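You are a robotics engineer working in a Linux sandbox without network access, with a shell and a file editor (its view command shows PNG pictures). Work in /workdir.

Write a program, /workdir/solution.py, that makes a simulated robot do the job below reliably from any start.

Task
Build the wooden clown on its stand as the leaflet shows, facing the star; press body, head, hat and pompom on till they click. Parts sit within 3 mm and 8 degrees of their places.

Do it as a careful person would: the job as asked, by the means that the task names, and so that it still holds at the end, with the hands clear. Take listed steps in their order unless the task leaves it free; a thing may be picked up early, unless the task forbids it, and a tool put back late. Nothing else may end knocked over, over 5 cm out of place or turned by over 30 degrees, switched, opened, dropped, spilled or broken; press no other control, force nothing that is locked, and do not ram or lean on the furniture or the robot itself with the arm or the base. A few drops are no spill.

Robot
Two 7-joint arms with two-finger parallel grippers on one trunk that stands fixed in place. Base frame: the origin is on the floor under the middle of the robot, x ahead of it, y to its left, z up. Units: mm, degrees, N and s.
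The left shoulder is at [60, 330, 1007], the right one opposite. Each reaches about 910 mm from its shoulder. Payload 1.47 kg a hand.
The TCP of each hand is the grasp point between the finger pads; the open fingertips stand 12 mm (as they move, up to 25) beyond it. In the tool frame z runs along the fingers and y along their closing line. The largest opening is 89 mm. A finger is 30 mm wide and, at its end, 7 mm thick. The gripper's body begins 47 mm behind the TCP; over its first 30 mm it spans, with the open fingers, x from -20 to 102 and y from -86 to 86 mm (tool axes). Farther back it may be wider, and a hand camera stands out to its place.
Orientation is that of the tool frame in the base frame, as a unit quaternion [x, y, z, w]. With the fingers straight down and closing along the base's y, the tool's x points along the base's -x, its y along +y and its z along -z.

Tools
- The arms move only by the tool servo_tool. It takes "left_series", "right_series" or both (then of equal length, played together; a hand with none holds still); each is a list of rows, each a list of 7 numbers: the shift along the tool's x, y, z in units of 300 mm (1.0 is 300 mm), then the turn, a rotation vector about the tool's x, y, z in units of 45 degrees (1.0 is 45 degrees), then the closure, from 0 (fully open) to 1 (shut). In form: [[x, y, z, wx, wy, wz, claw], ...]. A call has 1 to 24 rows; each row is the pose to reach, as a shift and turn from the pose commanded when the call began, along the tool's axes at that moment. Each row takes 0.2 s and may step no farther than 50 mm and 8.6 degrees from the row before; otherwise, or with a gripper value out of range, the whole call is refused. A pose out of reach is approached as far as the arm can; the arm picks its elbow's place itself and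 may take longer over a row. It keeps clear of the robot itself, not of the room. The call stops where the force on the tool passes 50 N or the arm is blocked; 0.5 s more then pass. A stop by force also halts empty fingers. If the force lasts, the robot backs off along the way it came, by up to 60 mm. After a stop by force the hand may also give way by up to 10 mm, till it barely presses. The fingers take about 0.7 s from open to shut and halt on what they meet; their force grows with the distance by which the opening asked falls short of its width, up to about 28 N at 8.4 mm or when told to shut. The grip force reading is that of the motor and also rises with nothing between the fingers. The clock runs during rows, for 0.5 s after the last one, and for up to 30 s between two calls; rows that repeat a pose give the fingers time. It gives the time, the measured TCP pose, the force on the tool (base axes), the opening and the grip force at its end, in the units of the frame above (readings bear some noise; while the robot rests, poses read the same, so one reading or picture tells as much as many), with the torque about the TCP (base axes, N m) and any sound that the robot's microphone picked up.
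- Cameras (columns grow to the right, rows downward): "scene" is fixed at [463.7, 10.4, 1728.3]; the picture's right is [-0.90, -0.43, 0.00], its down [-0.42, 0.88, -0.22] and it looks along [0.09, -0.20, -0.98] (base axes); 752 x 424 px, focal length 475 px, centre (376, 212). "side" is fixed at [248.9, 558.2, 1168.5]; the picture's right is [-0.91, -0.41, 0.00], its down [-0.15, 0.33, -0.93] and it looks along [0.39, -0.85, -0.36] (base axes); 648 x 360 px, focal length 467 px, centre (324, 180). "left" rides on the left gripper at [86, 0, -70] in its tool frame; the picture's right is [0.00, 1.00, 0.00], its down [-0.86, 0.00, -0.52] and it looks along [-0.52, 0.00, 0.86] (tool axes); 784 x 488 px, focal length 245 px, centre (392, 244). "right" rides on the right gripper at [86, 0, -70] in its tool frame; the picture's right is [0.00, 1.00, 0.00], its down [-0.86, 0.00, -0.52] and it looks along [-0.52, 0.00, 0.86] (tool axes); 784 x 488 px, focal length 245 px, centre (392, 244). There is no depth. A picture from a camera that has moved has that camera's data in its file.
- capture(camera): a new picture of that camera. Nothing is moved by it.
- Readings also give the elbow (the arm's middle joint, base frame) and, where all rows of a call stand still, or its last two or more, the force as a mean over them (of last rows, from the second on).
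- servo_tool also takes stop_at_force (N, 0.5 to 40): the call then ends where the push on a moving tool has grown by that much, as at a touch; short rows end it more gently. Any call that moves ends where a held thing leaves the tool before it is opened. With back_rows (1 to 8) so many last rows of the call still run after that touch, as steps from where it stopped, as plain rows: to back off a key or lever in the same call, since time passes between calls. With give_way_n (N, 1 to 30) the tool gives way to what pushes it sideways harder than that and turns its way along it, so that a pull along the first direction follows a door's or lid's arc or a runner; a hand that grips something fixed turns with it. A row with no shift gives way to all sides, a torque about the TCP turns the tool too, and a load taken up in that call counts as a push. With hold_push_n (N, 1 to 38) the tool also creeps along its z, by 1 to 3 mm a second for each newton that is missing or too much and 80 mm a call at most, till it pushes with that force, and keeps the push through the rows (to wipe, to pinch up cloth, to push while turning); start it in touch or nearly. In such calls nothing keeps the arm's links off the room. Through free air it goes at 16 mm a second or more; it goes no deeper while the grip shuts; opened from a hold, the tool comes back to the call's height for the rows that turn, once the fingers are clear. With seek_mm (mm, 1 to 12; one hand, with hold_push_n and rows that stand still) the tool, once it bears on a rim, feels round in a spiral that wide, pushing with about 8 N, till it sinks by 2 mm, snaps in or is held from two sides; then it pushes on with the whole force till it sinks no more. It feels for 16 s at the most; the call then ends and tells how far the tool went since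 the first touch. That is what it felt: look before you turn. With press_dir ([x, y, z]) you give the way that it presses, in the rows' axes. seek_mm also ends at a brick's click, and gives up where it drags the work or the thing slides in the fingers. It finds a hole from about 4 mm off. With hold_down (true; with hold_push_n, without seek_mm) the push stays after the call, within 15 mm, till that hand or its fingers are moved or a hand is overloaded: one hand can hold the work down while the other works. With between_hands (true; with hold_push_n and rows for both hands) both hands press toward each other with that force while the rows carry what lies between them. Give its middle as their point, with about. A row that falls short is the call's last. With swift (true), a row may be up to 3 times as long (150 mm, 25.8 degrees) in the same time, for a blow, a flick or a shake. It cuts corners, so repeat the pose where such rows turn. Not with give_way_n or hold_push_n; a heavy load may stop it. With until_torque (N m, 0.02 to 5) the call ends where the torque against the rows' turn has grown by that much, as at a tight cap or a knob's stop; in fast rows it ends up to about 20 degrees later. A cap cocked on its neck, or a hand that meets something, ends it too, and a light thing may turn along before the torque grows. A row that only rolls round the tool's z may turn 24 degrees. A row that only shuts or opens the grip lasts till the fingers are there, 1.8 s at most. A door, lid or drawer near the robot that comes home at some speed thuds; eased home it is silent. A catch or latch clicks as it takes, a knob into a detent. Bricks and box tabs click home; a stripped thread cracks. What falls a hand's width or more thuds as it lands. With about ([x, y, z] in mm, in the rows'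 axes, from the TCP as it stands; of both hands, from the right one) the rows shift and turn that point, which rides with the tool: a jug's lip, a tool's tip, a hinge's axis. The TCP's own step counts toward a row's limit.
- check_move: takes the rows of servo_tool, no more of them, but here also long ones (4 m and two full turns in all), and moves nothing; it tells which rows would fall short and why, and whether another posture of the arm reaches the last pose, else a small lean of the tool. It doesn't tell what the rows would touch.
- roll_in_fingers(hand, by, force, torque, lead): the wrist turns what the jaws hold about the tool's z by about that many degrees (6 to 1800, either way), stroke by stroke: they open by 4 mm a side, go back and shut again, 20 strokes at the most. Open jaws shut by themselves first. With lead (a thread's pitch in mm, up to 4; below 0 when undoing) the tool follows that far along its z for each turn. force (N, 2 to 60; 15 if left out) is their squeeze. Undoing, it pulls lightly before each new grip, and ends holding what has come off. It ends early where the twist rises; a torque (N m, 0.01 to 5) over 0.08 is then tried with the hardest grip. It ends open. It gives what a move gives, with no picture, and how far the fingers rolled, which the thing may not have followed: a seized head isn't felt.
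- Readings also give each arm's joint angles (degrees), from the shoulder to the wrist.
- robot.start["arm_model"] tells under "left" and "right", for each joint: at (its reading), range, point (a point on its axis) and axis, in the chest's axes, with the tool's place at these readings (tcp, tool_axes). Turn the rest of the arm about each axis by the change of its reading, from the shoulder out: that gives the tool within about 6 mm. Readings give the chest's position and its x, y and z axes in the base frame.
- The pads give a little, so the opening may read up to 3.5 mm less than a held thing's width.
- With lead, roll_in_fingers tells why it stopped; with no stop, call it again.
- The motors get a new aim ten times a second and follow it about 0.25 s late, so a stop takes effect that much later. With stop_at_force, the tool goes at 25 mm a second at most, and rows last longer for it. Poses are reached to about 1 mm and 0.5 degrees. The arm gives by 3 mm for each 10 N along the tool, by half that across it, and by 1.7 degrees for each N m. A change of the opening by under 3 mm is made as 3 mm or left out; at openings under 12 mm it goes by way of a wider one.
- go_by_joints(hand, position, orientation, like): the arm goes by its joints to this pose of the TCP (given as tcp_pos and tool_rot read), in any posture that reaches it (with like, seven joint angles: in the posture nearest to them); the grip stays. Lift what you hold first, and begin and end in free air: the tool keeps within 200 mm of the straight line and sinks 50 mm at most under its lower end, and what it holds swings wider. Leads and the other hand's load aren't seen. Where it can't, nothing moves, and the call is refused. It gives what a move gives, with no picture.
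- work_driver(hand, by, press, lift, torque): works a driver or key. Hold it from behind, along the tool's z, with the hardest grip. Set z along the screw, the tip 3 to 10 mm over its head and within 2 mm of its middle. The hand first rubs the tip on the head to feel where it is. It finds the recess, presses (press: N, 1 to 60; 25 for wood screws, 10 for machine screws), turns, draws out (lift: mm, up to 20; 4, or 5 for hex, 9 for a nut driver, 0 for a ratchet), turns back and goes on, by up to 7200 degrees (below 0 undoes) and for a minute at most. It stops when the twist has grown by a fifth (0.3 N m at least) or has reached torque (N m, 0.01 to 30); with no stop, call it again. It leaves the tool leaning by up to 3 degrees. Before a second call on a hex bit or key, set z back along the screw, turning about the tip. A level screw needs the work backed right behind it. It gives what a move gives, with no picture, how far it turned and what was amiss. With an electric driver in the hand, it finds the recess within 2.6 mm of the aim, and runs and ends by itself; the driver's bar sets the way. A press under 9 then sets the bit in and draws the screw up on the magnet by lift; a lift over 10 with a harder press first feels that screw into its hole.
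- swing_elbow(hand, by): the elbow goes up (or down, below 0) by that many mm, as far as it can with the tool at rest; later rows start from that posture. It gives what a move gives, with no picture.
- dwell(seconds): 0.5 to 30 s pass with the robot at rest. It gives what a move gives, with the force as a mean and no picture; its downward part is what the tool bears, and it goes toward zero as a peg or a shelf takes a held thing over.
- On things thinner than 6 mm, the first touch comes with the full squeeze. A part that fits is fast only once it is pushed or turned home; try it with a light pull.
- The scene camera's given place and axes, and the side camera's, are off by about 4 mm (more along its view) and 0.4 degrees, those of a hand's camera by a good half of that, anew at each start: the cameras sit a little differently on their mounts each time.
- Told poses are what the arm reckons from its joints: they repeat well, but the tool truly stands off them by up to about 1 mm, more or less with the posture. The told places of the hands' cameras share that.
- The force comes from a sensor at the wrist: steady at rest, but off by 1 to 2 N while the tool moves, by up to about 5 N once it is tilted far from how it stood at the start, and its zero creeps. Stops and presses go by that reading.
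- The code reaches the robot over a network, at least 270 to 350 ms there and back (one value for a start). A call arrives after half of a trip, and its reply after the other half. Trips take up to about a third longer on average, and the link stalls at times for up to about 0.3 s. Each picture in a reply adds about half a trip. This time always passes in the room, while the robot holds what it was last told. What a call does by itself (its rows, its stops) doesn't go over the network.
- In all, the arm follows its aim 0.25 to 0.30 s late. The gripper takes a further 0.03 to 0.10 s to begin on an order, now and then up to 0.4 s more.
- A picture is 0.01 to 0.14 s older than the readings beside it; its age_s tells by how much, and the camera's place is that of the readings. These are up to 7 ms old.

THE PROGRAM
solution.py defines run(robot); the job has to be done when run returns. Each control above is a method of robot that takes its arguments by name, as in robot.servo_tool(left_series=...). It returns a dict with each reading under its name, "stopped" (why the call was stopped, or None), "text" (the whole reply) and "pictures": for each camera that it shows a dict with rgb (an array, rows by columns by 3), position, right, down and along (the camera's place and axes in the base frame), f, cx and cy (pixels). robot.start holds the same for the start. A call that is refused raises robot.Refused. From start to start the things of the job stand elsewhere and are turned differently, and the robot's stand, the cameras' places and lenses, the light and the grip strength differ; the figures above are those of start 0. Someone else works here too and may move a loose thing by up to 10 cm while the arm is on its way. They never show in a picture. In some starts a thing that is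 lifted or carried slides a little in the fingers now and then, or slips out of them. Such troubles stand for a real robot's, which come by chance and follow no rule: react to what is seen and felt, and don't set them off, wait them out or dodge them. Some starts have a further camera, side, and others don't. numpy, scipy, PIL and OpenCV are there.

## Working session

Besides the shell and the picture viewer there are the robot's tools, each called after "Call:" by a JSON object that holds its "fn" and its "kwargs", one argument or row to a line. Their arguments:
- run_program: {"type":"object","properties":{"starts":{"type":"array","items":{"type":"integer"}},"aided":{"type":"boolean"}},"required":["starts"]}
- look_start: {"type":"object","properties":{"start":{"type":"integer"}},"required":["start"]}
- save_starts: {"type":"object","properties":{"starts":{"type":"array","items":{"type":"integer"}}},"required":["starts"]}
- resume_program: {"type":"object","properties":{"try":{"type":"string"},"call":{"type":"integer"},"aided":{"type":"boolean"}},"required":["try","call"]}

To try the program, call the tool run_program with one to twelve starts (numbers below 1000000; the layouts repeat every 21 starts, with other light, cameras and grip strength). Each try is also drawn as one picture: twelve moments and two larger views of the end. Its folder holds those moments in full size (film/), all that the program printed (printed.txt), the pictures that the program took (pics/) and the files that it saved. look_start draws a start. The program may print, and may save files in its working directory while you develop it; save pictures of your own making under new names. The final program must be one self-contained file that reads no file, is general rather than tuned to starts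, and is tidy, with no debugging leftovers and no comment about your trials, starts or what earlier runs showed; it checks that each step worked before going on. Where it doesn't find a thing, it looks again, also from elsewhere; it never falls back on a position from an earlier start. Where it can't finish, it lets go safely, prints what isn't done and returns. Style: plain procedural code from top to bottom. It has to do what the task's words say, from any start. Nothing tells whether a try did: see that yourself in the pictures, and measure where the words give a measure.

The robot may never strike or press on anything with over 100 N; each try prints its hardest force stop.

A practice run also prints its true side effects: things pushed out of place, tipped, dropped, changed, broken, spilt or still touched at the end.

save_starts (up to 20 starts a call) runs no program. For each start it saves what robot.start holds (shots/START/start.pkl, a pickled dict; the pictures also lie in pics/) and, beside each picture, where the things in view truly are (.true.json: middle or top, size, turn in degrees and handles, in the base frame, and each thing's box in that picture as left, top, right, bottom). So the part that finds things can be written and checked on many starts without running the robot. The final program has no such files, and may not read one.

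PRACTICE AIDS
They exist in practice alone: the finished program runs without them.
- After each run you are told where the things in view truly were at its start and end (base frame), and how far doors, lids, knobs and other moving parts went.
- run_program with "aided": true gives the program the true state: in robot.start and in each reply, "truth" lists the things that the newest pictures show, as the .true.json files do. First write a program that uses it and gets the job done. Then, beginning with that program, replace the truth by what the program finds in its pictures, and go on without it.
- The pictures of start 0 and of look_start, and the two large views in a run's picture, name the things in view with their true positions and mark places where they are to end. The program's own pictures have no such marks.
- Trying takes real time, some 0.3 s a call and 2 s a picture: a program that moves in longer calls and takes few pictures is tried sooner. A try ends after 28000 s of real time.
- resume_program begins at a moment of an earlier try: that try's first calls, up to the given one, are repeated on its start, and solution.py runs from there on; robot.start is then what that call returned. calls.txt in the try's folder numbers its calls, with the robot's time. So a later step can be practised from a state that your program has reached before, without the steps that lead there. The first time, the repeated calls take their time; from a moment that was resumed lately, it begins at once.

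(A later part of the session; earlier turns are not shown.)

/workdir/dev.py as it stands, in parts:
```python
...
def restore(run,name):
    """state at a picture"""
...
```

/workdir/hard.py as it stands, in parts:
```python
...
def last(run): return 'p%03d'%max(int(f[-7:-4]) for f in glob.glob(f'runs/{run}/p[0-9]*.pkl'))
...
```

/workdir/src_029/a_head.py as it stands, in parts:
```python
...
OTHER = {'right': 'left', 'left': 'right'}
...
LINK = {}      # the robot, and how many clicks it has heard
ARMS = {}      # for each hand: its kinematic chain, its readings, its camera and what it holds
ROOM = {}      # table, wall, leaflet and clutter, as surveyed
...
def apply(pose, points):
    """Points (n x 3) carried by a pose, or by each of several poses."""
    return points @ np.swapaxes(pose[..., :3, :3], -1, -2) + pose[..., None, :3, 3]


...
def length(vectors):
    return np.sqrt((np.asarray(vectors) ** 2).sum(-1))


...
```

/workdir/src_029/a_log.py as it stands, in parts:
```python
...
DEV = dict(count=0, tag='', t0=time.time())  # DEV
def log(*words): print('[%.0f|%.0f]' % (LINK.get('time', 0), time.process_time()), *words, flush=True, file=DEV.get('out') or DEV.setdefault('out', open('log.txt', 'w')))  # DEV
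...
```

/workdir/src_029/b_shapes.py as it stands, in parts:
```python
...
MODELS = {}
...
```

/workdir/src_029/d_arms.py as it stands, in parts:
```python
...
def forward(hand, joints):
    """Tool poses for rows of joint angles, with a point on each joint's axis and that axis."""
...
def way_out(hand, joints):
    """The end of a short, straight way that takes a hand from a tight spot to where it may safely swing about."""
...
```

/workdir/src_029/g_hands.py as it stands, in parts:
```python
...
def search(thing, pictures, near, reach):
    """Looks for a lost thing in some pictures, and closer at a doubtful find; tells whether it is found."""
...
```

```bash
cd /workdir; ./py - <<'EOF'
import re,glob,numpy as np
np.set_printoptions(precision=0,suppress=True,linewidth=200)
def vec(s): return np.array([float(x) for x in s.split()])
M=[];rows=[];runs=sorted(glob.glob('runs/024_*/log.txt')+glob.glob('runs/029_*/log.txt'))
from collections import defaultdict
acc=defaultdict(lambda:np.zeros(4))
for f in runs:
    held={};last={};tag=''
    for l in open(f):
        if '] ==' in l: tag=l.split('== ')[1].split()[:3]
        m=re.search(r'meeting \[([^\]]*)\] cost \S+ (\d+)',l)
        if m: M.append(np.r_[vec(m.group(1)),int(m.group(2))])
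        m=re.search(r'\] (hop|glide) (\w+) \[([^\]]*)\]',l)
        if m:
            h,p=m.group(2),vec(m.group(3))
            if m.group(1)=='hop' and h in last and tag and ((tag[1] in('mount','set') and h==(tag[2] if tag[1]=='mount' else h) and held.get(h)) or (tag[1]=='pass' and h!=tag[2] and held.get(h))):
                q=last[h]; d=np.linalg.norm(p-q); mid=(p+q)/2
                ht=max(5,mid[2]-740-30); gap=max(10,min(mid[0]-488,230-mid[1]))
                acc[tag[0],tag[1]]+=[1,d,d*0.5*np.exp(-gap/ht),d*ht]
            last[h]=p
        if 'gripped' in l and tag: held={tag[2]:True}
        if 'SEAT' in l or 'slipped' in l: held={}
M=np.array(M); print(len(M)/len(runs),'meetings a run; percentiles'); print(np.percentile(M,[10,50,90],axis=0))
tot=sum(acc.values())
for k,v in sorted(acc.items(),key=lambda kv:-kv[1][2]): print(k,'hops/run %.1f path %.0f mean h %.0f risk share %.0f%%'%(v[0]/len(runs),v[1]/len(runs),v[3]/v[1],100*v[2]/tot[2]))
print(tot/len(runs), tot[2]/tot[1])
EOF
```

```text
4.190476190476191 meetings a run; percentiles
[[ 560. -144.  819.   28.]
 [ 594.  -61.  876.   73.]
 [ 627.   54.  944.  131.]]
('arm', 'mount') hops/run 6.0 path 750 mean h 125 risk share 14%
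('balloon', 'mount') hops/run 5.4 path 750 mean h 167 risk share 13%
('arm', 'pass') hops/run 5.7 path 653 mean h 99 risk share 11%
('pompom', 'mount') hops/run 3.6 path 505 mean h 159 risk share 9%
('head', 'mount') hops/run 3.2 path 403 mean h 131 risk share 7%
('hair', 'mount') hops/run 2.8 path 438 mean h 153 risk share 7%
('hat', 'mount') hops/run 2.5 path 395 mean h 149 risk share 6%
('frill', 'mount') hops/run 5.1 path 578 mean h 86 risk share 5%
('ruff', 'mount') hops/run 2.7 path 348 mean h 127 risk share 5%
('bead', 'mount') hops/run 5.1 path 556 mean h 82 risk share 5%
('head', 'pass') hops/run 2.7 path 305 mean h 96 risk share 4%
('shoe', 'mount') hops/run 5.0 path 523 mean h 83 risk share 4%
('body', 'mount') hops/run 3.0 path 246 mean h 103 risk share 3%
('body', 'pass') hops/run 1.9 path 224 mean h 88 risk share 3%
('head', 'set') hops/run 0.1 path 29 mean h 163 risk share 1%
('shoe', 'pass') hops/run 0.7 path 81 mean h 96 risk share 1%
('shoe', 'set') hops/run 0.6 path 85 mean h 78 risk share 1%
('arm', 'set') hops/run 0.4 path 57 mean h 68 risk share 0%
('body', 'set') hops/run 0.5 path 39 mean h 62 risk share 0%
[    57.   6964.   1025. 826226.] 0.1472092186795184
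```

```bash
cd /workdir; cat > carry.py <<'EOF'
"""loaded travels from the logs -> cases (run, pic, hand, start joints, goal joints, actual way)"""
import re,glob,pickle,numpy as np
def vec(s): return np.array([float(x) for x in s.split()])
cases=[]
for f in sorted(glob.glob('runs/029_*/log.txt')):
    run=f.split('/')[1]; pic=None; way={}
    for l in list(open(f))+['] picture p000 ']:
        m=re.search(r'\] picture (p\d+) ',l)
        if m or 'SETBACK' in l:
            if pic and m:
                s=pickle.load(open(f'runs/{run}/{pic}.pkl','rb'))
                for h,w in way.items():
                    if s['loads'][h] is not None and w: cases.append((run,pic,h,s['things'][s['loads'][h]]['kind'],[s['arms'][h]['joints']]+w))
            pic=m.group(1) if m else None; way={}
        m=re.search(r'\] hop (\w+) \[[^\]]*\] q \[([^\]]*)\]',l)
        if m: way.setdefault(m.group(1),[]).append(vec(m.group(2)))
pickle.dump(cases,open('/tmp/carry.pkl','wb')); print(len(cases))
EOF
./py carry.py; ls rooms | head -30; cat > t_carry.py <<'EOF'
from dev import *
DEV['out']=open('/dev/null','w')
cases=pickle.load(open('/tmp/carry.pkl','rb'))
def risk_at(hand,q):
    arm=ARMS[hand]; m=MODELS[arm['load']['kind']]
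    p=apply(forward(hand,q)[0]@arm['grip'],m['middle'][None])[:,0]
    h=np.maximum(5,p[:,2]-ROOM['top']-10); gap=np.maximum(10,np.minimum(p[:,0]-ROOM['front'],230-p[:,1]))
    return p,0.5*np.exp(-gap/h)
def risk(hand,way):
    q=np.concatenate([np.linspace(a,b,12) for a,b in zip(way,way[1:])]); p,r=risk_at(hand,q)
    d=length(np.diff(p,axis=0)); return np.array([d.sum(),(d*(r[1:]+r[:-1])/2).sum(),len(way)-1])
def setup(c):
    run,pic,hand,kind,way=c
    restore(run,pic); LINK['time']=0
    o=OTHER[hand]; ARMS[o]['joints']=ARMS[o]['parked']; ARMS[o]['pose']=forward(o,ARMS[o]['parked'])[0][0]
    ARMS[hand]['joints']=way_out(hand,way[0])
    return hand,way
if __name__=='__main__':
    tot=0
    for c in cases:
        hand,way=setup(c)
        r=risk(hand,way); d=risk(hand,[ARMS[hand]['joints'],way[-1]])
        a,b=risk_at(hand,np.array([way[0],way[-1]]))[0]
        p=np.linspace(a,b,20); rr=0.5*np.exp(-np.maximum(10,np.minimum(p[:,0]-ROOM['front'],230-p[:,1]))/np.maximum(5,p[:,2]-750)); 
        tot=tot+np.array([r,d,[length(a-b),rr.mean()*length(a-b),1]])
    print('actual / direct in joints / straight line: path, risk, legs per run'); print(tot/11)
EOF
./py t_carry.py
```

```text
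201
015_start0.pkl
015_start1.pkl
015_start10.pkl
015_start12.pkl
015_start2.pkl
015_start3.pkl
015_start4.pkl
015_start5.pkl
015_start6.pkl
015_start7.pkl
015_start8.pkl
015_start9.pkl
016_start10.pkl
016_start11.pkl
016_start20.pkl
016_start7.pkl
017_start14.pkl
017_start15.pkl
017_start16.pkl
017_start17.pkl
017_start18.pkl
017_start19.pkl
018_start28.pkl
018_start31.pkl
018_start35.pkl
018_start37.pkl
018_start39.pkl
actual / direct in joints / straight line: path, risk, legs per run
[[6398.25  858.91   50.73]
 [4768.05  351.49   18.27]
 [3746.29  351.47   18.27]]
```

```bash
cd /workdir && ls && wc -l src/*.py && cat src/d_arms.py
```

```text
ba_dev.py
bal.py
bench.py
build.py
calfit.py
carry.py
crop.py
crops.py
dev.py
drops.py
e.py
e1.py
e2.py
e3.py
e4.py
e5.py
ed.py
feet.py
gaps.py
geo.py
groups.py
hard.py
kin.py
lean.py
lg
lib0.py
lib1.py
mkexp.py
mkroom.py
mont.py
pics
pom.py
pom2.py
pom3.py
py
raw.py
rooms
runs
seats.py
shapefit.py
shapes.tpl
shapevals.pkl
shots
show_truth.py
slips.py
solution.py
src
src_014
src_015
src_016
src_017
src_018
src_019
src_020
src_024
src_025_before
src_029
start0
t1.py
t_carry.py
t_sw.py
tp.py
unused.py
v.py
when.py
x1.py
x2.py
x_collect.py
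x_survey.py
   113 src/a_head.py
    28 src/a_log.py
    63 src/b_shapes.py
    44 src/b_shapes2.py
    90 src/b_shapes3.py
   297 src/c_vision.py
   267 src/c_vision2.py
   439 src/d_arms.py
   201 src/e_survey.py
   464 src/f_plan.py
   746 src/g_hands.py
   180 src/h_job.py
  2932 total
# ---------------------------------------------------------------- arms

JOINT_LOW = np.array([-165, -105, -165, 30, -165, -75, -168.0])
JOINT_HIGH = np.array([165, 108, 165, 170, 165, 140, 168.0])
LINK_RADII = np.array([65, 65, 68, 62, 62, 58, 52, 46, 42, 48, 56, 54, 56, 48, 46.0])
RAISES = ((18, 0, 0), (40, 0, 0), (65, 0, 0), (95, 0, 0), (0, 0, 60), (40, 50, 0), (150, 30, 0), (90, 90, 0),
          (30, 0, 130))       # ways of rising from a pose: up, towards the shoulder, and back along the fingers
EMPTY = 1.5            # fingers that shut further than this hold nothing


class Setback(Exception):
    """A step did not work as planned and has to be planned anew."""


class NoWay(Setback):
    """An arm was not moved, as no free way was found for it."""


def take_readings(reply):
    for hand in HANDS:
        ARMS[hand].update(
            pose=frame(reply[hand + '_tcp_pos'], Rotation.from_quat(reply[hand + '_tool_rot']).as_matrix()),
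            joints=np.array(reply[hand + '_joint angles']), opening=reply[hand + '_width'],
            force=np.array(reply[hand + '_force']))
    LINK['time'] = reply['time']  # DEV
    heard = reply.get('text', '').partition('heard:')[2].partition('\n')[0]
    if heard: log('HEARD', heard)  # DEV
    LINK['clicks'] = LINK.get('clicks', 0) + ('snap' in heard or 'click' in heard)
    return reply


def load_arms(start):
    chest = np.array(start['chest position'])
    for hand in HANDS:
        model = start['arm_model'][hand]
        axes = unit(np.array(model['axis'], float))
        tool = Rotation.from_matrix(np.array(model['tool_axes']).T).as_matrix()
        ARMS[hand] = dict(zero=np.array(model['at']), axes=axes, pivots=np.array(model['point']) + chest,
                          skews=np.array([np.cross(np.eye(3), axis) for axis in axes]),
                          tool=frame(np.array(model['tcp']) + chest, tool),
                          claw=0.0, mount=np.eye(4), load=None, trail=[], barred=[])
    take_readings(start)


def forward(hand, joints):
    """Tool poses for rows of joint angles, with a point on each joint's axis and that axis."""
    arm = ARMS[hand]
    angles = np.radians(np.atleast_2d(joints) - arm['zero'])[..., None, None]
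    rotation, shift = np.tile(np.eye(3), (len(angles), 1, 1)), 0
    pivots, axes = [], []
    for i, skew in enumerate(arm['skews']):
        pivots.append(rotation @ arm['pivots'][i] + shift)
        axes.append(rotation @ arm['axes'][i])
        rotation = rotation @ (np.eye(3) + np.sin(angles[:, i]) * skew + (1 - np.cos(angles[:, i])) * (skew @ skew))
        shift = pivots[-1] - rotation @ arm['pivots'][i]
    return frame(shift, rotation) @ arm['tool'], np.stack(pivots, 1), np.stack(axes, 1)


def inverse(hand, poses, seed=None, rounds=30):
    """Joint angles for tool poses, and which are reached.  The elbow is kept upright and off the wall."""
    poses = poses.reshape(-1, 4, 4)
    joints = np.tile([0.0, 30, 0, 80, 0, 45, 0], (len(poses), 1))
    if seed is None:
        side = 1 if hand == 'right' else -1
        joints[:, 0] = side * heading(poses[:, :3, 3] - 200 * poses[:, :3, 2] - ARMS[hand]['pivots'][0])
        rest = np.swapaxes(forward(hand, joints)[0][:, :3, :3], 1, 2) @ poses[:, :3, :3]
        roll = np.arctan2(rest[:, 1, 0] - rest[:, 0, 1], rest[:, 0, 0] + rest[:, 1, 1])
        joints[:, 6] = np.clip(side * np.degrees(roll), -165, 165)
    else:
        joints[:] = seed
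    for step in range(rounds):
        now, pivots, axes = forward(hand, joints)
        error = np.c_[(poses[:, :3, 3] - now[:, :3, 3]) / 250,
                      np.radians(to_vector(poses[:, :3, :3] @ np.swapaxes(now[:, :3, :3], 1, 2)))]
        columns = np.concatenate([np.cross(axes, now[:, None, :3, 3] - pivots) / 250, axes], 2)
        jacobian = np.swapaxes(columns, 1, 2)
        early = step < rounds - 6
        pull = -np.radians(joints) * [0, 0, 0.3, 0, 0.09, 0, 0] * (early and seed is None)
        if early and hand == 'right':
            forearm = pivots[:, 3] + 40 * axes[:, 4] - 72 * axes[:, 3]
            inward = np.cross(axes[:, :3], forearm[:, None] - pivots[:, :3])[..., 1]
            pull[:, :3] += inward * np.maximum(0, ROOM['wall'] + 135 - forearm[:, 1:2]) / 50000
        damped = jacobian @ columns + np.eye(6) * (0.01 if early else 1e-4)
        change = columns @ np.linalg.solve(damped, error[..., None] - jacobian @ pull[..., None])
        change = np.degrees(change[..., 0] + pull)
        change *= np.minimum(1, 20 / (np.abs(change).max(1, keepdims=True) + 1e-9))
        joints = np.clip(joints + change, JOINT_LOW, JOINT_HIGH)
    now = forward(hand, joints)[0]
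    return joints, (length(poses[:, :3, 3] - now[:, :3, 3]) < 1) & (np.abs(poses - now)[:, :3, :3].max((1, 2)) < 0.006)


def strain(joints):
    """Grows from nothing as postures near a joint's limit, a straight arm or a wrist bent far back."""
    slack = np.minimum(joints - JOINT_LOW, JOINT_HIGH - joints)
    return (np.maximum(0, 1 - slack / 20) ** 2).sum(-1) + (np.maximum(0, -35 - joints[..., 5]) / 20) ** 2


def link_balls(hand, joints):
    """Tool poses, and the centres of balls (with LINK_RADII) that cover the arm."""
    poses, pivots, axes = forward(hand, joints)
    side = 1 if hand == 'left' else -1
    shoulder, elbow, wrist = pivots[:, 1], pivots[:, 3], pivots[:, 4]
    upper, fore, elbow_out, wrist_out = (side * axes[:, i] * sign for i, sign in ((2, -1), (4, -1), (3, 1), (5, 1)))
    flange, knuckle = (poses[:, :3, 3] - back * poses[:, :3, 2] for back in (150, 250))
    return poses, np.stack([
        shoulder + 130 * upper, shoulder + 215 * upper, elbow - 20 * elbow_out, elbow + 72 * elbow_out,
        wrist - 310 * fore + 55 * elbow_out, wrist - 245 * fore + 20 * elbow_out, wrist - 180 * fore,
        wrist - 120 * fore + 55 * wrist_out, wrist - 60 * fore + 80 * wrist_out, wrist + 70 * wrist_out,
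        wrist - 15 * wrist_out, (wrist + knuckle) / 2, knuckle, (knuckle + flange) / 2, flange], 1)


def edge_gap(points, lean=0.0):
    """How far points are from the side wall and from the foot of the leaflets, or from their leaning face."""
    ahead = np.interp(points[..., 1], *ROOM['leaflet']) - points[..., 0]
    return np.minimum(points[..., 1] - ROOM['wall'], 0.96 * ahead + lean * (points[..., 2] - ROOM['top']))


def room_gap(points):
    """How far points are from the table top, the side wall and the leaflets."""
    return np.minimum(points[..., 2] - ROOM['top'], edge_gap(points, 0.28))


def trunk_gap(points):
    """How far points are from the robot's trunk, which lies between, behind and below the shoulders."""
    mirrored = np.stack([points[..., 0], np.abs(points[..., 1]), points[..., 2]], -1)
    return length(np.maximum(mirrored - ARMS['left']['pivots'][1], 0)) - 75


def hand_points(opening):
    opening = round(opening)
    if ('skin', opening) not in MODELS:
        pieces = hand_pieces(opening)
        MODELS['skin', opening] = np.concatenate([surface(pieces[:6], 4)[0], surface(pieces[6:], 9)[0]]
                                                 + [piece['corners'] for piece in pieces])
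    return MODELS['skin', opening]


def hand_gap(poses, opening, points, most=60.0, webbed=False):
    """How far a hand at each of these poses stays from some points, up to most.

    A webbed hand also fills the space through which its fingers shut.
    """
    gaps, pieces = np.full(len(poses), float(most)), hand_pieces(opening)
    pieces = pieces[:10:2] + pieces[10:]
    if webbed:
        pieces.append(block((DARK,), (-15, 15, 0, 1 + opening / 2, -47), (-15, 15, 0, 1 + opening / 2, fingertip(18))))
    if not len(poses):
        return gaps
    spots = poses[:, :3, 3]
    points = points[((points > spots.min(0) - 180 - most) & (points < spots.max(0) + 180 + most)).all(1)]
    for start in range(0, len(poses) if len(points) else 0, 64):
        back = invert(poses[start:start + 64]).astype(np.float32)
        x, y, z = np.swapaxes(back[:, :3, :3] @ points.T.astype(np.float32) + back[:, :3, 3:], 0, 1)
        y = np.abs(y)
        near = (z < 26 + most) & (z > -160 - most) & (y < opening / 2 + 48 + most) & (np.abs(x - 30) < 88 + most)
        near &= (z < -45 + most) | ((np.abs(x) < 19 + most) & (y < opening / 2 + 42 + most))
        owner = start + np.nonzero(near)[0]
        np.minimum.at(gaps, owner, distance_to(pieces, np.c_[x[near], y[near], z[near]]))
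    return gaps


def points_of(things, spacing=None):
    points = np.concatenate([apply(thing['pose'], MODELS[thing['kind']]['points']) for thing in things]
                            + [np.zeros((0, 3))])
    return points if spacing is None else points[thin_out(points, spacing)]


def known_things(*but):
    return [thing for thing in THINGS if not thing.get('lost') and all(thing is not other for other in but)]


def standing_things():
    return [thing for thing in known_things() if all(thing is not ARMS[hand]['load'] for hand in HANDS)]


def arm_gaps(hand, joints, obstacles, other_joints=None):
    """How far an arm's links, short of the hand, stay from the room, the trunk, some points and the other arm."""
    poses, balls = link_balls(hand, joints)
    gaps = np.minimum((room_gap(balls) - LINK_RADII).min(1), (trunk_gap(balls) - LINK_RADII)[:, 2:].min(1))
    high = obstacles[obstacles[:, 2] > balls[..., 2].min() - 120]
    if len(high):
        nearest = KDTree(high[thin_out(high, 12)]).query(balls[:, 6:], distance_upper_bound=130)[0]
        gaps = np.minimum(gaps, (nearest - LINK_RADII[6:]).min(1))
    if other_joints is not None:
        other_poses, others = link_balls(OTHER[hand], other_joints)
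        apart = length(balls[:, :, None] - others[:, None]) - LINK_RADII[:, None] - LINK_RADII
        gaps = np.minimum(gaps, apart.min((1, 2)))
        for tools, links in ((poses, others), (other_poses, balls)):
            for back, radius in ((0, 35), (70, 60)):
                apart = length(backed(tools, back)[:, None, :3, 3] - links) - LINK_RADII - radius
                gaps = np.minimum(gaps, apart[:, :-2].min(1))
    return gaps


def free_gaps(hand, joints, obstacles, other_joints=None):
    """How far an arm, its hand and its load stay from everything, the other arm included."""
    arm, other = ARMS[hand], ARMS[OTHER[hand]]
    other_joints = other['joints'] if other_joints is None else other_joints
    other_pose, other_balls = link_balls(OTHER[hand], other_joints)
    beside = [obstacles, apply(other_pose[0], hand_points(other['opening']))]
    if other['load'] is not None:
        beside.append(apply(other_pose[0] @ other['grip'], MODELS[other['load']['kind']]['points'][::4]))
    beside = np.concatenate(beside)
    poses = forward(hand, joints)[0]
    corners = np.concatenate([piece['corners'] for piece in hand_pieces(arm['opening'])])
    gaps = np.minimum(arm_gaps(hand, joints, beside, other_joints), hand_gap(poses, arm['opening'], beside, 40, True))
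    if arm['load'] is not None:
        model = MODELS[arm['load']['kind']]
        corners = np.concatenate([corners, apply(arm['grip'], model['hull'][thin_out(model['hull'], 8)])])
        for i, local in enumerate(apply(invert(poses @ arm['grip']), beside)):
            near = local[length(local - model['middle']) < model['radius'] + 30]
            gaps[i] = (distance_to(model['core'], near) - 3).min(initial=gaps[i])
    corners = apply(poses, corners)
    gaps = np.minimum(gaps, (length(corners[:, :, None] - other_balls[0]) - LINK_RADII).min((1, 2)))
    return np.minimum(gaps, room_gap(corners).min(1))


def all_obstacles():
    return np.concatenate([points_of(standing_things(), 6), ROOM['clutter']])


def leg_is_free(hand, start, end, obstacles, room):
    """Whether the straight way between two postures keeps clear, with the hand ahead and a load over the table."""
    arm = ARMS[hand]
    way = np.linspace(start, end, int(np.abs(end - start).max() / 3) + 3)
    ahead = forward(hand, way)[0][:, 0, 3]
    if ahead.min() < min(320 if arm['load'] is None else ROOM['front'] + 30, ahead[0], ahead[-1]) - 15:
        return False
    if any(np.abs(way - barred).max(1).min() < min(8, np.abs(start - barred).max()) for barred in arm['barred'][-4:]):
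        return False
    ends = free_gaps(hand, way[[0, -1]], obstacles)
    needed = np.min([np.minimum(room, ends[i] - 2 + 0.4 * np.abs(way - way[i]).max(1)) for i in (0, -1)], 0)
    coarse = np.arange(len(way)) % 4 == 2
    return all((free_gaps(hand, way[some], obstacles) >= needed[some]).all()
               for some in (coarse, ~coarse) if some.any())


def way_out(hand, joints):
    """The end of a short, straight way that takes a hand from a tight spot to where it may safely swing about."""
    obstacles, steps = all_obstacles(), np.arange(8, 73, 8)
    gap = free_gaps(hand, joints[None], obstacles)[0]
    if gap > 17:
        return joints
    pose = forward(hand, joints)[0][0]
    back, inward = -pose[:3, 2], unit((ARMS[hand]['pivots'][0] - pose[:3, 3]) * [1, 1, 0])
    ways = unit(np.r_[[back, UP, back + UP, inward, inward + UP], back + RNG.normal(0, 0.5, (7, 3))])
    postures, reached = inverse(hand, shifted(pose, ways[:, None] * steps[:, None]), joints, 9)
    gaps = np.where(reached, free_gaps(hand, postures, obstacles), -np.inf).reshape(len(ways), -1)
    worth = np.minimum(gaps, 22) - steps / 16 - np.arange(len(ways))[:, None] / 6
    worth[np.minimum.accumulate(gaps, 1) < min(gap - 1, 8)] = -np.inf
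    return postures[worth.argmax()] if worth.max() > gap else joints


def get_clear(hand):
    arm = ARMS[hand]
    posture = way_out(hand, arm['joints'])
    if posture is not arm['joints']:
        glide(hand, forward(hand, posture)[0], 12)


def waypoints(hand, ends, obstacles, room, count):
    """Free postures for a way between two ends: raised from them, passed lately, and at random towards parking."""
    arm = ARMS[hand]
    poses = forward(hand, ends)[0]
    back = unit(arm['pivots'][0] - poses[:, :3, 3]) * [1, 1, 0]
    raised = [shifted(backed(poses, retreat), rise * UP + draw * back) for rise, draw, retreat in RAISES]
    raised, reached = inverse(hand, np.array(raised), np.tile(ends, (len(RAISES), 1)), 14)
    enough = np.tile(np.minimum(room, free_gaps(hand, ends, obstacles)), len(RAISES))
    raised = raised[reached & (free_gaps(hand, raised, obstacles) >= enough)]
    strays = ends[0] + RNG.random((count, 1)) * (ends[1] - ends[0])
    strays += RNG.random((count, 1)) * (arm['parked'] - strays) * [1, 1, 1, 1, 0.5, 0.5, 0]
    strays += RNG.normal(0, 1, (count, 7)) * [10, 10, 8, 10, 20, 20, 20]
    others = np.clip([*arm['trail'][-8:], arm['parked'], *strays], JOINT_LOW + 3, JOINT_HIGH - 3)
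    others = others[(forward(hand, others)[0][:, 0, 3] > 330) & (free_gaps(hand, others, obstacles) > 25)]
    return np.concatenate([raised, others])


def route(hand, goal, patience, room=20):
    """Postures that lead the arm freely to a goal: the shortest way by waypoints, whose legs are checked as needed."""
    ends, obstacles = np.array([ARMS[hand]['joints'], goal]), all_obstacles()
    if leg_is_free(hand, *ends, obstacles, room):
        return [goal]
    nodes = np.concatenate([ends, waypoints(hand, ends, obstacles, room, min(patience, 200))])
    costs = length((nodes[:, None] - nodes) * [1, 1, 0.7, 1, 0.4, 0.5, 0.3])
    costs += costs ** 2 / 150 + 15
    risks = 30 * strain(nodes) + 20 * (np.abs(nodes[:, 5] + 13) < 9)      # a straight wrist may flip
    if ARMS[hand]['load'] is not None:       # a load is best carried low, and away from the table's edges
        ahead, _, height = (forward(hand, nodes)[0][:, :3, 3] - ROOM['top'] * UP).T
        risks += np.maximum(0, height - 80) / 3 + np.maximum(0, np.abs(ahead - 640) - 60) / 3
    costs += risks + risks[:, None]
    costs[0, 1] = costs[1, 0] = np.inf
    proven = np.zeros(costs.shape, bool)
    for _ in range(patience):
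        onward = dijkstra(costs, indices=1, return_predecessors=True)[1]
        if onward[0] < 0:
            break
        way = [0]
        while way[-1] != 1:
            way.append(onward[way[-1]])
        for a, b in sorted(zip(way, way[1:]), key=lambda leg: min(leg)):
            proven[a, b] = proven[b, a] = proven[a, b] or leg_is_free(hand, nodes[a], nodes[b], obstacles, room)
            if not proven[a, b]:
                costs[[a, b]] += 6 * ~proven[[a, b]]
                costs[a, b] = np.inf
                costs = np.maximum(costs, costs.T)
                break
        else:
            log('route', hand, 'by', way, 'of', len(nodes), 'tries', _)  # DEV
            return list(nodes[way[1:]])
    if patience > 200 and room > 12:
        return route(hand, goal, patience, 12)
    if patience > 200:
        ARMS[hand]['barred'] = []
    raise NoWay('no free way for the %s arm' % hand)


def hop_size(hand, start, end, most):
    """The share of a leg that go_by_joints can take at once, with the tool near its straight line."""
    hops = np.ceil(np.abs(end - start).max() / most + 1e-6)
    while hops < 10:
        spots = forward(hand, np.linspace(start, start + (end - start) / hops, 12))[0][:, :3, 3]
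        if (length(spots - np.linspace(spots[0], spots[-1], 12)).max() < 110
                and spots[:, 2].min() > spots[[0, -1], 2].min() - 25):
            break
        hops += 1
    return 1 / hops


def travel(hand, goal, patience=400):
    """Takes an arm to a posture through free air: by its joints, but straight out of and into tight spots."""
    arm, most, end = ARMS[hand], 100.0, goal
    if np.abs(arm['joints'] - end).max() < 5:
        return glide(hand, forward(hand, end)[0], 12)
    get_clear(hand)
    goal = way_out(hand, end)
    way = route(hand, goal, patience)
    arm['trail'] += [arm['joints'], *way[:-1]]
    for _ in range(60):
        share = hop_size(hand, arm['joints'], way[0], most)
        hop = share * (way[0] - arm['joints'])
        posture = arm['joints'] + hop
        pose = forward(hand, posture)[0][0]
        try:
            reply = take_readings(LINK['robot'].go_by_joints(
                hand=hand, position=pose[:3, 3].tolist(), like=posture.tolist(),
                orientation=Rotation.from_matrix(pose[:3, :3]).as_quat().tolist()))
            most = min(100.0, 1.3 * most)
        except LINK['robot'].Refused:
            log('refused', hand, arm['joints'], posture, 'other', ARMS[OTHER[hand]]['joints'])  # DEV
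            if np.abs(hop).max() > 15:
                most = 0.6 * np.abs(hop).max()
                continue
            reply = glide(hand, [pose], stop_at_force=10)
        log('hop', hand, pose[:3, 3], 'q', posture.round(), 'dq', (arm['joints'] - posture).round(), reply['stopped'])  # DEV
        if carry_loads(reply):
            continue
        if reply['stopped'] or length(arm['pose'][:3, 3] - pose[:3, 3]) > 15:
            log('STOPPED', remarks(reply), arm['pose'][:3, 3], pose[:3, 3])  # DEV
            arm['barred'].append(arm['joints'] + 6 * hop / np.abs(hop).max())
            raise Setback('the %s arm was stopped on its way' % hand)
        if np.abs(arm['joints'] - posture).max() > 40:
            way = route(hand, goal, patience)
        elif share == 1:
            way = way[1:]
            if not way and goal is not end:
                return glide(hand, forward(hand, end)[0], 12)
            if not way:
                return carry_loads(take_readings(LINK['robot'].dwell(seconds=0.5)))
    raise Setback('the %s arm does not arrive' % hand)


def carry_loads(reply):
    """Moves what the hands hold along with them and notices when it is gone; tells of a stop by false alarm."""
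    alarm = 'left the tool' in (reply['stopped'] or '')
    if alarm:
        take_readings(LINK['robot'].dwell(seconds=2))
    for hand in HANDS:
        arm = ARMS[hand]
        part = arm['load']
        if part is not None:
            part['pose'] = arm['pose'] @ arm['grip']
            if arm['opening'] < EMPTY:
                arm['load'] = None
                part.update(lost='seat' not in part, fallen=True, looked=False)
                raise Setback('the %s slipped out of the %s hand' % (part['kind'], hand))
    return alarm


def glide(hand, goals, stride=25.0, rest=0, resume=True, **options):
    """Moves the tool along straight lines through some poses, by at most stride mm a row."""
    arm = ARMS[hand]
    here, way = arm['pose'], []
    for goal in goals:
        shift, swing = goal[:3, 3] - here[:3, 3], to_vector(goal[:3, :3] @ here[:3, :3].T)
        count = int(max(1, np.ceil(length(shift) / stride), np.ceil(length(swing) / 5)))
        shares = np.arange(1, count + 1)[:, None] / count
        way += list(frame(here[:3, 3] + shares * shift, from_vector(shares * swing) @ here[:3, :3]))
        here = goal
    way += [here] * rest
    here = arm['pose']
    while way:
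        steps = invert(here) @ np.array(way[:24])
        rows = np.c_[steps[:, :3, 3] / 300, to_vector(steps[:, :3, :3]) / 45, np.full(len(steps), arm['claw'])]
        reply = take_readings(LINK['robot'].servo_tool(**{hand + '_series': rows.tolist()}, **options))
        here, way = way[:24][-1], way[24:]
        log('glide', hand, arm['pose'][:3, 3], 'err', arm['pose'][:3, 3] - here[:3, 3], 'F', arm['force'], 'w', arm['opening'], (reply['stopped'] or '')[:90])  # DEV
        if carry_loads(reply) and resume:
            return glide(hand, goals, stride, rest, False, **options)
        if reply['stopped']:
            break
    return reply


def set_opening(hand, opening):
    """Moves the fingers and waits for them; an opening of nothing grips with full force."""
    ARMS[hand]['claw'] = float(np.clip(1 - opening / FULL_OPENING, 0, 1))
    return glide(hand, [ARMS[hand]['pose']], rest=2)


def snapshot(hand):
    """A picture from a hand's camera, with the places of both hands in it."""
    arm = ARMS[hand]
    shot = LINK['robot'].capture(camera=hand)
    picture = picture_from(shot['pictures'][hand])
    arm['pose'] = picture['told'] @ invert(CAMERA_MOUNT)
    carry_loads(shot)
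    hands = [(hand_pieces(ARMS[each]['opening'])[:10 if each == hand else None], ARMS[each]['pose']) for each in HANDS]
    picture.update(hand=hand, pose=picture['told'] @ arm['mount'], hands=hands)
    if 'table' in arm:
        develop(picture, arm['table'])
    keep(picture, shot)  # DEV
    return picture


def picture_from(shot):
    axes = Rotation.from_matrix(np.array([shot['right'], shot['down'], shot['along']]).T).as_matrix()
    pose = frame(shot['position'], axes)
    return dict(raw=shot['rgb'], told=pose, pose=pose, f=shot['f'], centre=np.array([shot['cx'], shot['cy']], float),
                hand=None, hands=[])
```

```bash
cd /workdir && cat t_carry.py && cat carry.py && cat dev.py | head -80
```

```text
from dev import *
DEV['out']=open('/dev/null','w')
cases=pickle.load(open('/tmp/carry.pkl','rb'))
def risk_at(hand,q):
    arm=ARMS[hand]; m=MODELS[arm['load']['kind']]
    p=apply(forward(hand,q)[0]@arm['grip'],m['middle'][None])[:,0]
    h=np.maximum(5,p[:,2]-ROOM['top']-10); gap=np.maximum(10,np.minimum(p[:,0]-ROOM['front'],230-p[:,1]))
    return p,0.5*np.exp(-gap/h)
def risk(hand,way):
    q=np.concatenate([np.linspace(a,b,12) for a,b in zip(way,way[1:])]); p,r=risk_at(hand,q)
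    d=length(np.diff(p,axis=0)); return np.array([d.sum(),(d*(r[1:]+r[:-1])/2).sum(),len(way)-1])
def setup(c):
    run,pic,hand,kind,way=c
    restore(run,pic); LINK['time']=0
    o=OTHER[hand]; ARMS[o]['joints']=ARMS[o]['parked']; ARMS[o]['pose']=forward(o,ARMS[o]['parked'])[0][0]
    ARMS[hand]['joints']=way_out(hand,way[0])
    return hand,way
if __name__=='__main__':
    tot=0
    for c in cases:
        hand,way=setup(c)
        r=risk(hand,way); d=risk(hand,[ARMS[hand]['joints'],way[-1]])
        a,b=risk_at(hand,np.array([way[0],way[-1]]))[0]
        p=np.linspace(a,b,20); rr=0.5*np.exp(-np.maximum(10,np.minimum(p[:,0]-ROOM['front'],230-p[:,1]))/np.maximum(5,p[:,2]-750)); 
        tot=tot+np.array([r,d,[length(a-b),rr.mean()*length(a-b),1]])
    print('actual / direct in joints / straight line: path, risk, legs per run'); print(tot/11)
"""loaded travels from the logs -> cases (run, pic, hand, start joints, goal joints, actual way)"""
import re,glob,pickle,numpy as np
def vec(s): return np.array([float(x) for x in s.split()])
cases=[]
for f in sorted(glob.glob('runs/029_*/log.txt')):
    run=f.split('/')[1]; pic=None; way={}
    for l in list(open(f))+['] picture p000 ']:
        m=re.search(r'\] picture (p\d+) ',l)
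        if m or 'SETBACK' in l:
            if pic and m:
                s=pickle.load(open(f'runs/{run}/{pic}.pkl','rb'))
                for h,w in way.items():
                    if s['loads'][h] is not None and w: cases.append((run,pic,h,s['things'][s['loads'][h]]['kind'],[s['arms'][h]['joints']]+w))
            pic=m.group(1) if m else None; way={}
        m=re.search(r'\] hop (\w+) \[[^\]]*\] q \[([^\]]*)\]',l)
        if m: way.setdefault(m.group(1),[]).append(vec(m.group(2)))
pickle.dump(cases,open('/tmp/carry.pkl','wb')); print(len(cases))
import sys,glob,json,pickle,time,os
for m in sorted(glob.glob('/workdir/src/*.py')): exec(compile(open(m).read(),m,'exec'))
from PIL import Image
DEV['out']=sys.stdout
np.set_printoptions(precision=2,suppress=True,linewidth=220)
KIND={'doll stand':'stand','clown shoe':'shoe','ankle frill':'frill','striped leg bead':'bead','clown body':'body','clown arm':'arm','neck ruff':'ruff','clown head':'head','yarn hair ring':'hair','clown hat':'hat','pompom':'pompom','wooden balloon':'balloon'}
build_models(); build_colour_table(); ROOM['top']=740.
def sheet(ims,cols,out='/tmp/a.png'):
    h,w=ims[0].shape[:2]
    W=np.zeros((h*((len(ims)+cols-1)//cols),w*cols,3),np.uint8)
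    for k,i in enumerate(ims): W[(k//cols)*h:(k//cols+1)*h,(k%cols)*w:(k%cols+1)*w]=i
    Image.fromarray(W).save(out)
def show(pic,things,around=(),half=None,size=360,ctr=None,label=''):
    P=centre_of(things[0]) if ctr is None else ctr
    half=half or MODELS[things[0]['kind']]['radius']*1.25+3
    uv,d=project(pic,P); r=half*pic['f']/d; k=size/2/r
    A=np.array([[1/k,0,uv[0]-r-.5+.5/k],[0,1/k,uv[1]-r-.5+.5/k]])
    im=np.clip(cv2.warpAffine(pic['rgb']*[1.05,1.15,1.2],A,(size,size),flags=cv2.INTER_CUBIC|cv2.WARP_INVERSE_MAP),0,255).astype(np.uint8)
    for t in things:
        line=outline(pic,MODELS[t['kind']]['pieces'],t['pose'],bodies_in(pic,[o for o in [*things,*around] if o is not t]))
        if line is None: continue
        off,fitn=find_edges(pic,line,2)
        for p,n,o,f in zip(line['pixels'],line['normals'],off*line['coarse'],fitn):
            a=(p-uv+r)*k; b=(p+n*o-uv+r)*k
            cv2.circle(im,(int(a[0]),int(a[1])),1,(255,0,255),-1)
            if f>0.12: cv2.line(im,(int(a[0]),int(a[1])),(int(b[0]),int(b[1])),(0,255,0),1)
    if label: cv2.putText(im,label,(3,14),0,0.45,(0,0,0),3); cv2.putText(im,label,(3,14),0,0.45,(255,255,255),1)
    return im
def classes(pic):
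    pal=np.array([(90,120,140),(255,255,255),(20,20,20),(255,0,0),(0,60,255),(255,255,0),(200,130,60),(0,220,100)],float)
    P=MODELS['colours'][pic['index']]
    im=P@pal+(1-P.sum(2,keepdims=True))*[255,0,255]
    im[~pic['clear']]*=0.6
    return im.clip(0,255).astype(np.uint8)
def oldpic(f,h='right',corr=None,table=None):
    c=json.load(open(f.replace('.png','.json')))
    T=frame(c['position'],Rotation.from_matrix(np.array([c['right'],c['down'],c['along']]).T).as_matrix())
    hands=[]
    for k in HANDS:
        tool=T@invert(CAMERA_MOUNT) if k==h else frame(c[k+'_tcp_pos'],Rotation.from_quat(c[k+'_tool_rot']).as_matrix())
        hands.append((hand_pieces(c[k+'_width'])[:10 if k==h else 99],tool))
    p=dict(raw=np.array(Image.open(f).convert('RGB')),pose=T if corr is None else T@corr,f=c['f'],centre=np.array([c['cx'],c['cy']],float),hand=h,hands=hands,doubt=0.4,truth=c.get('truth',[]),name=f)
    develop(p,table_colour([p]) if table is None else table)
    return p
def loadpic(f,table=None):
    s=pickle.load(open(f.replace('.png','.pkl'),'rb'))
    p=dict(raw=np.array(Image.open(f.replace('.pkl','.png')).convert('RGB')),told=s['told'],pose=s['pose'],f=s['f'],centre=s['centre'],hand=s['hand'],doubt=0.4,truth=s['truth'],name=f,state=s,
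      hands=[(hand_pieces(s['arms'][h]['opening'])[:10 if h==s['hand'] else None],s['arms'][h]['pose']) for h in HANDS])
    if table is None: table=s['arms'][s['hand']]['table']
    if table is not None: develop(p,table)
    return p
def loadsurvey(run,cal=True):
    n=int(run.split('start')[-1])%21
    load_arms(pickle.load(open(f'/workdir/shots/{n%20}/start.pkl','rb')))
    ps=[loadpic(f) for f in sorted(glob.glob(f'/workdir/runs/{run}/p0*.png'))[:12]]
    ROOM.update(top=740.0, front=490.0, wall=-480.0, leaflet=([0],[845.0]), clutter=np.zeros((0, 3)))
    for h in HANDS: ARMS[h]['table']=table_colour([p for p in ps if p['hand']==h])
    for p in ps: develop(p,ARMS[p['hand']]['table'])
    for h in HANDS: ARMS[h]['mount']=np.eye(4)
    for p in ps: p['pose']=p['told']
    if cal:
        fit(ps,[],[],reaches=(16,10,6,3,2),calibrate=True)
        measure_room(ps)
    truth={}
    for p in ps:
        for t in p['truth'] or []: truth[(t['name'],tuple(t['centre']))]=t
    return ps,[dict(t,kind=KIND[t['name']]) for t in truth.values() if t['name'] in KIND]
RUNS=['007_start2','007_start13','008_start7','008_start8','008_start10','008_start11','008_start14']
def mvec(h): return np.r_[ARMS[h]['mount'][:3,3],to_vector(ARMS[h]['mount'][:3,:3])]
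def truepose(t,sign=1):
    R=turn('ZX',t['yaw'],sign*t['tilt']); k=t['kind']
    return frame(np.array(t['centre'])-R@MODELS[k]['box'],R)
def load12(run,pat):
    ps=[]
    for f in sorted(glob.glob(f'/workdir/runs/{run}_start12/{pat}.png')):
        p=oldpic(f,table=TABLE12); p['told']=p['pose']; p['pose']=p['told']@ARMS['right']['mount']
        p['truth']=[dict(t,kind=KIND[t['name']]) for t in p['truth'] if t['name'] in KIND]
        ps.append(p)
    return ps
def init12():
```

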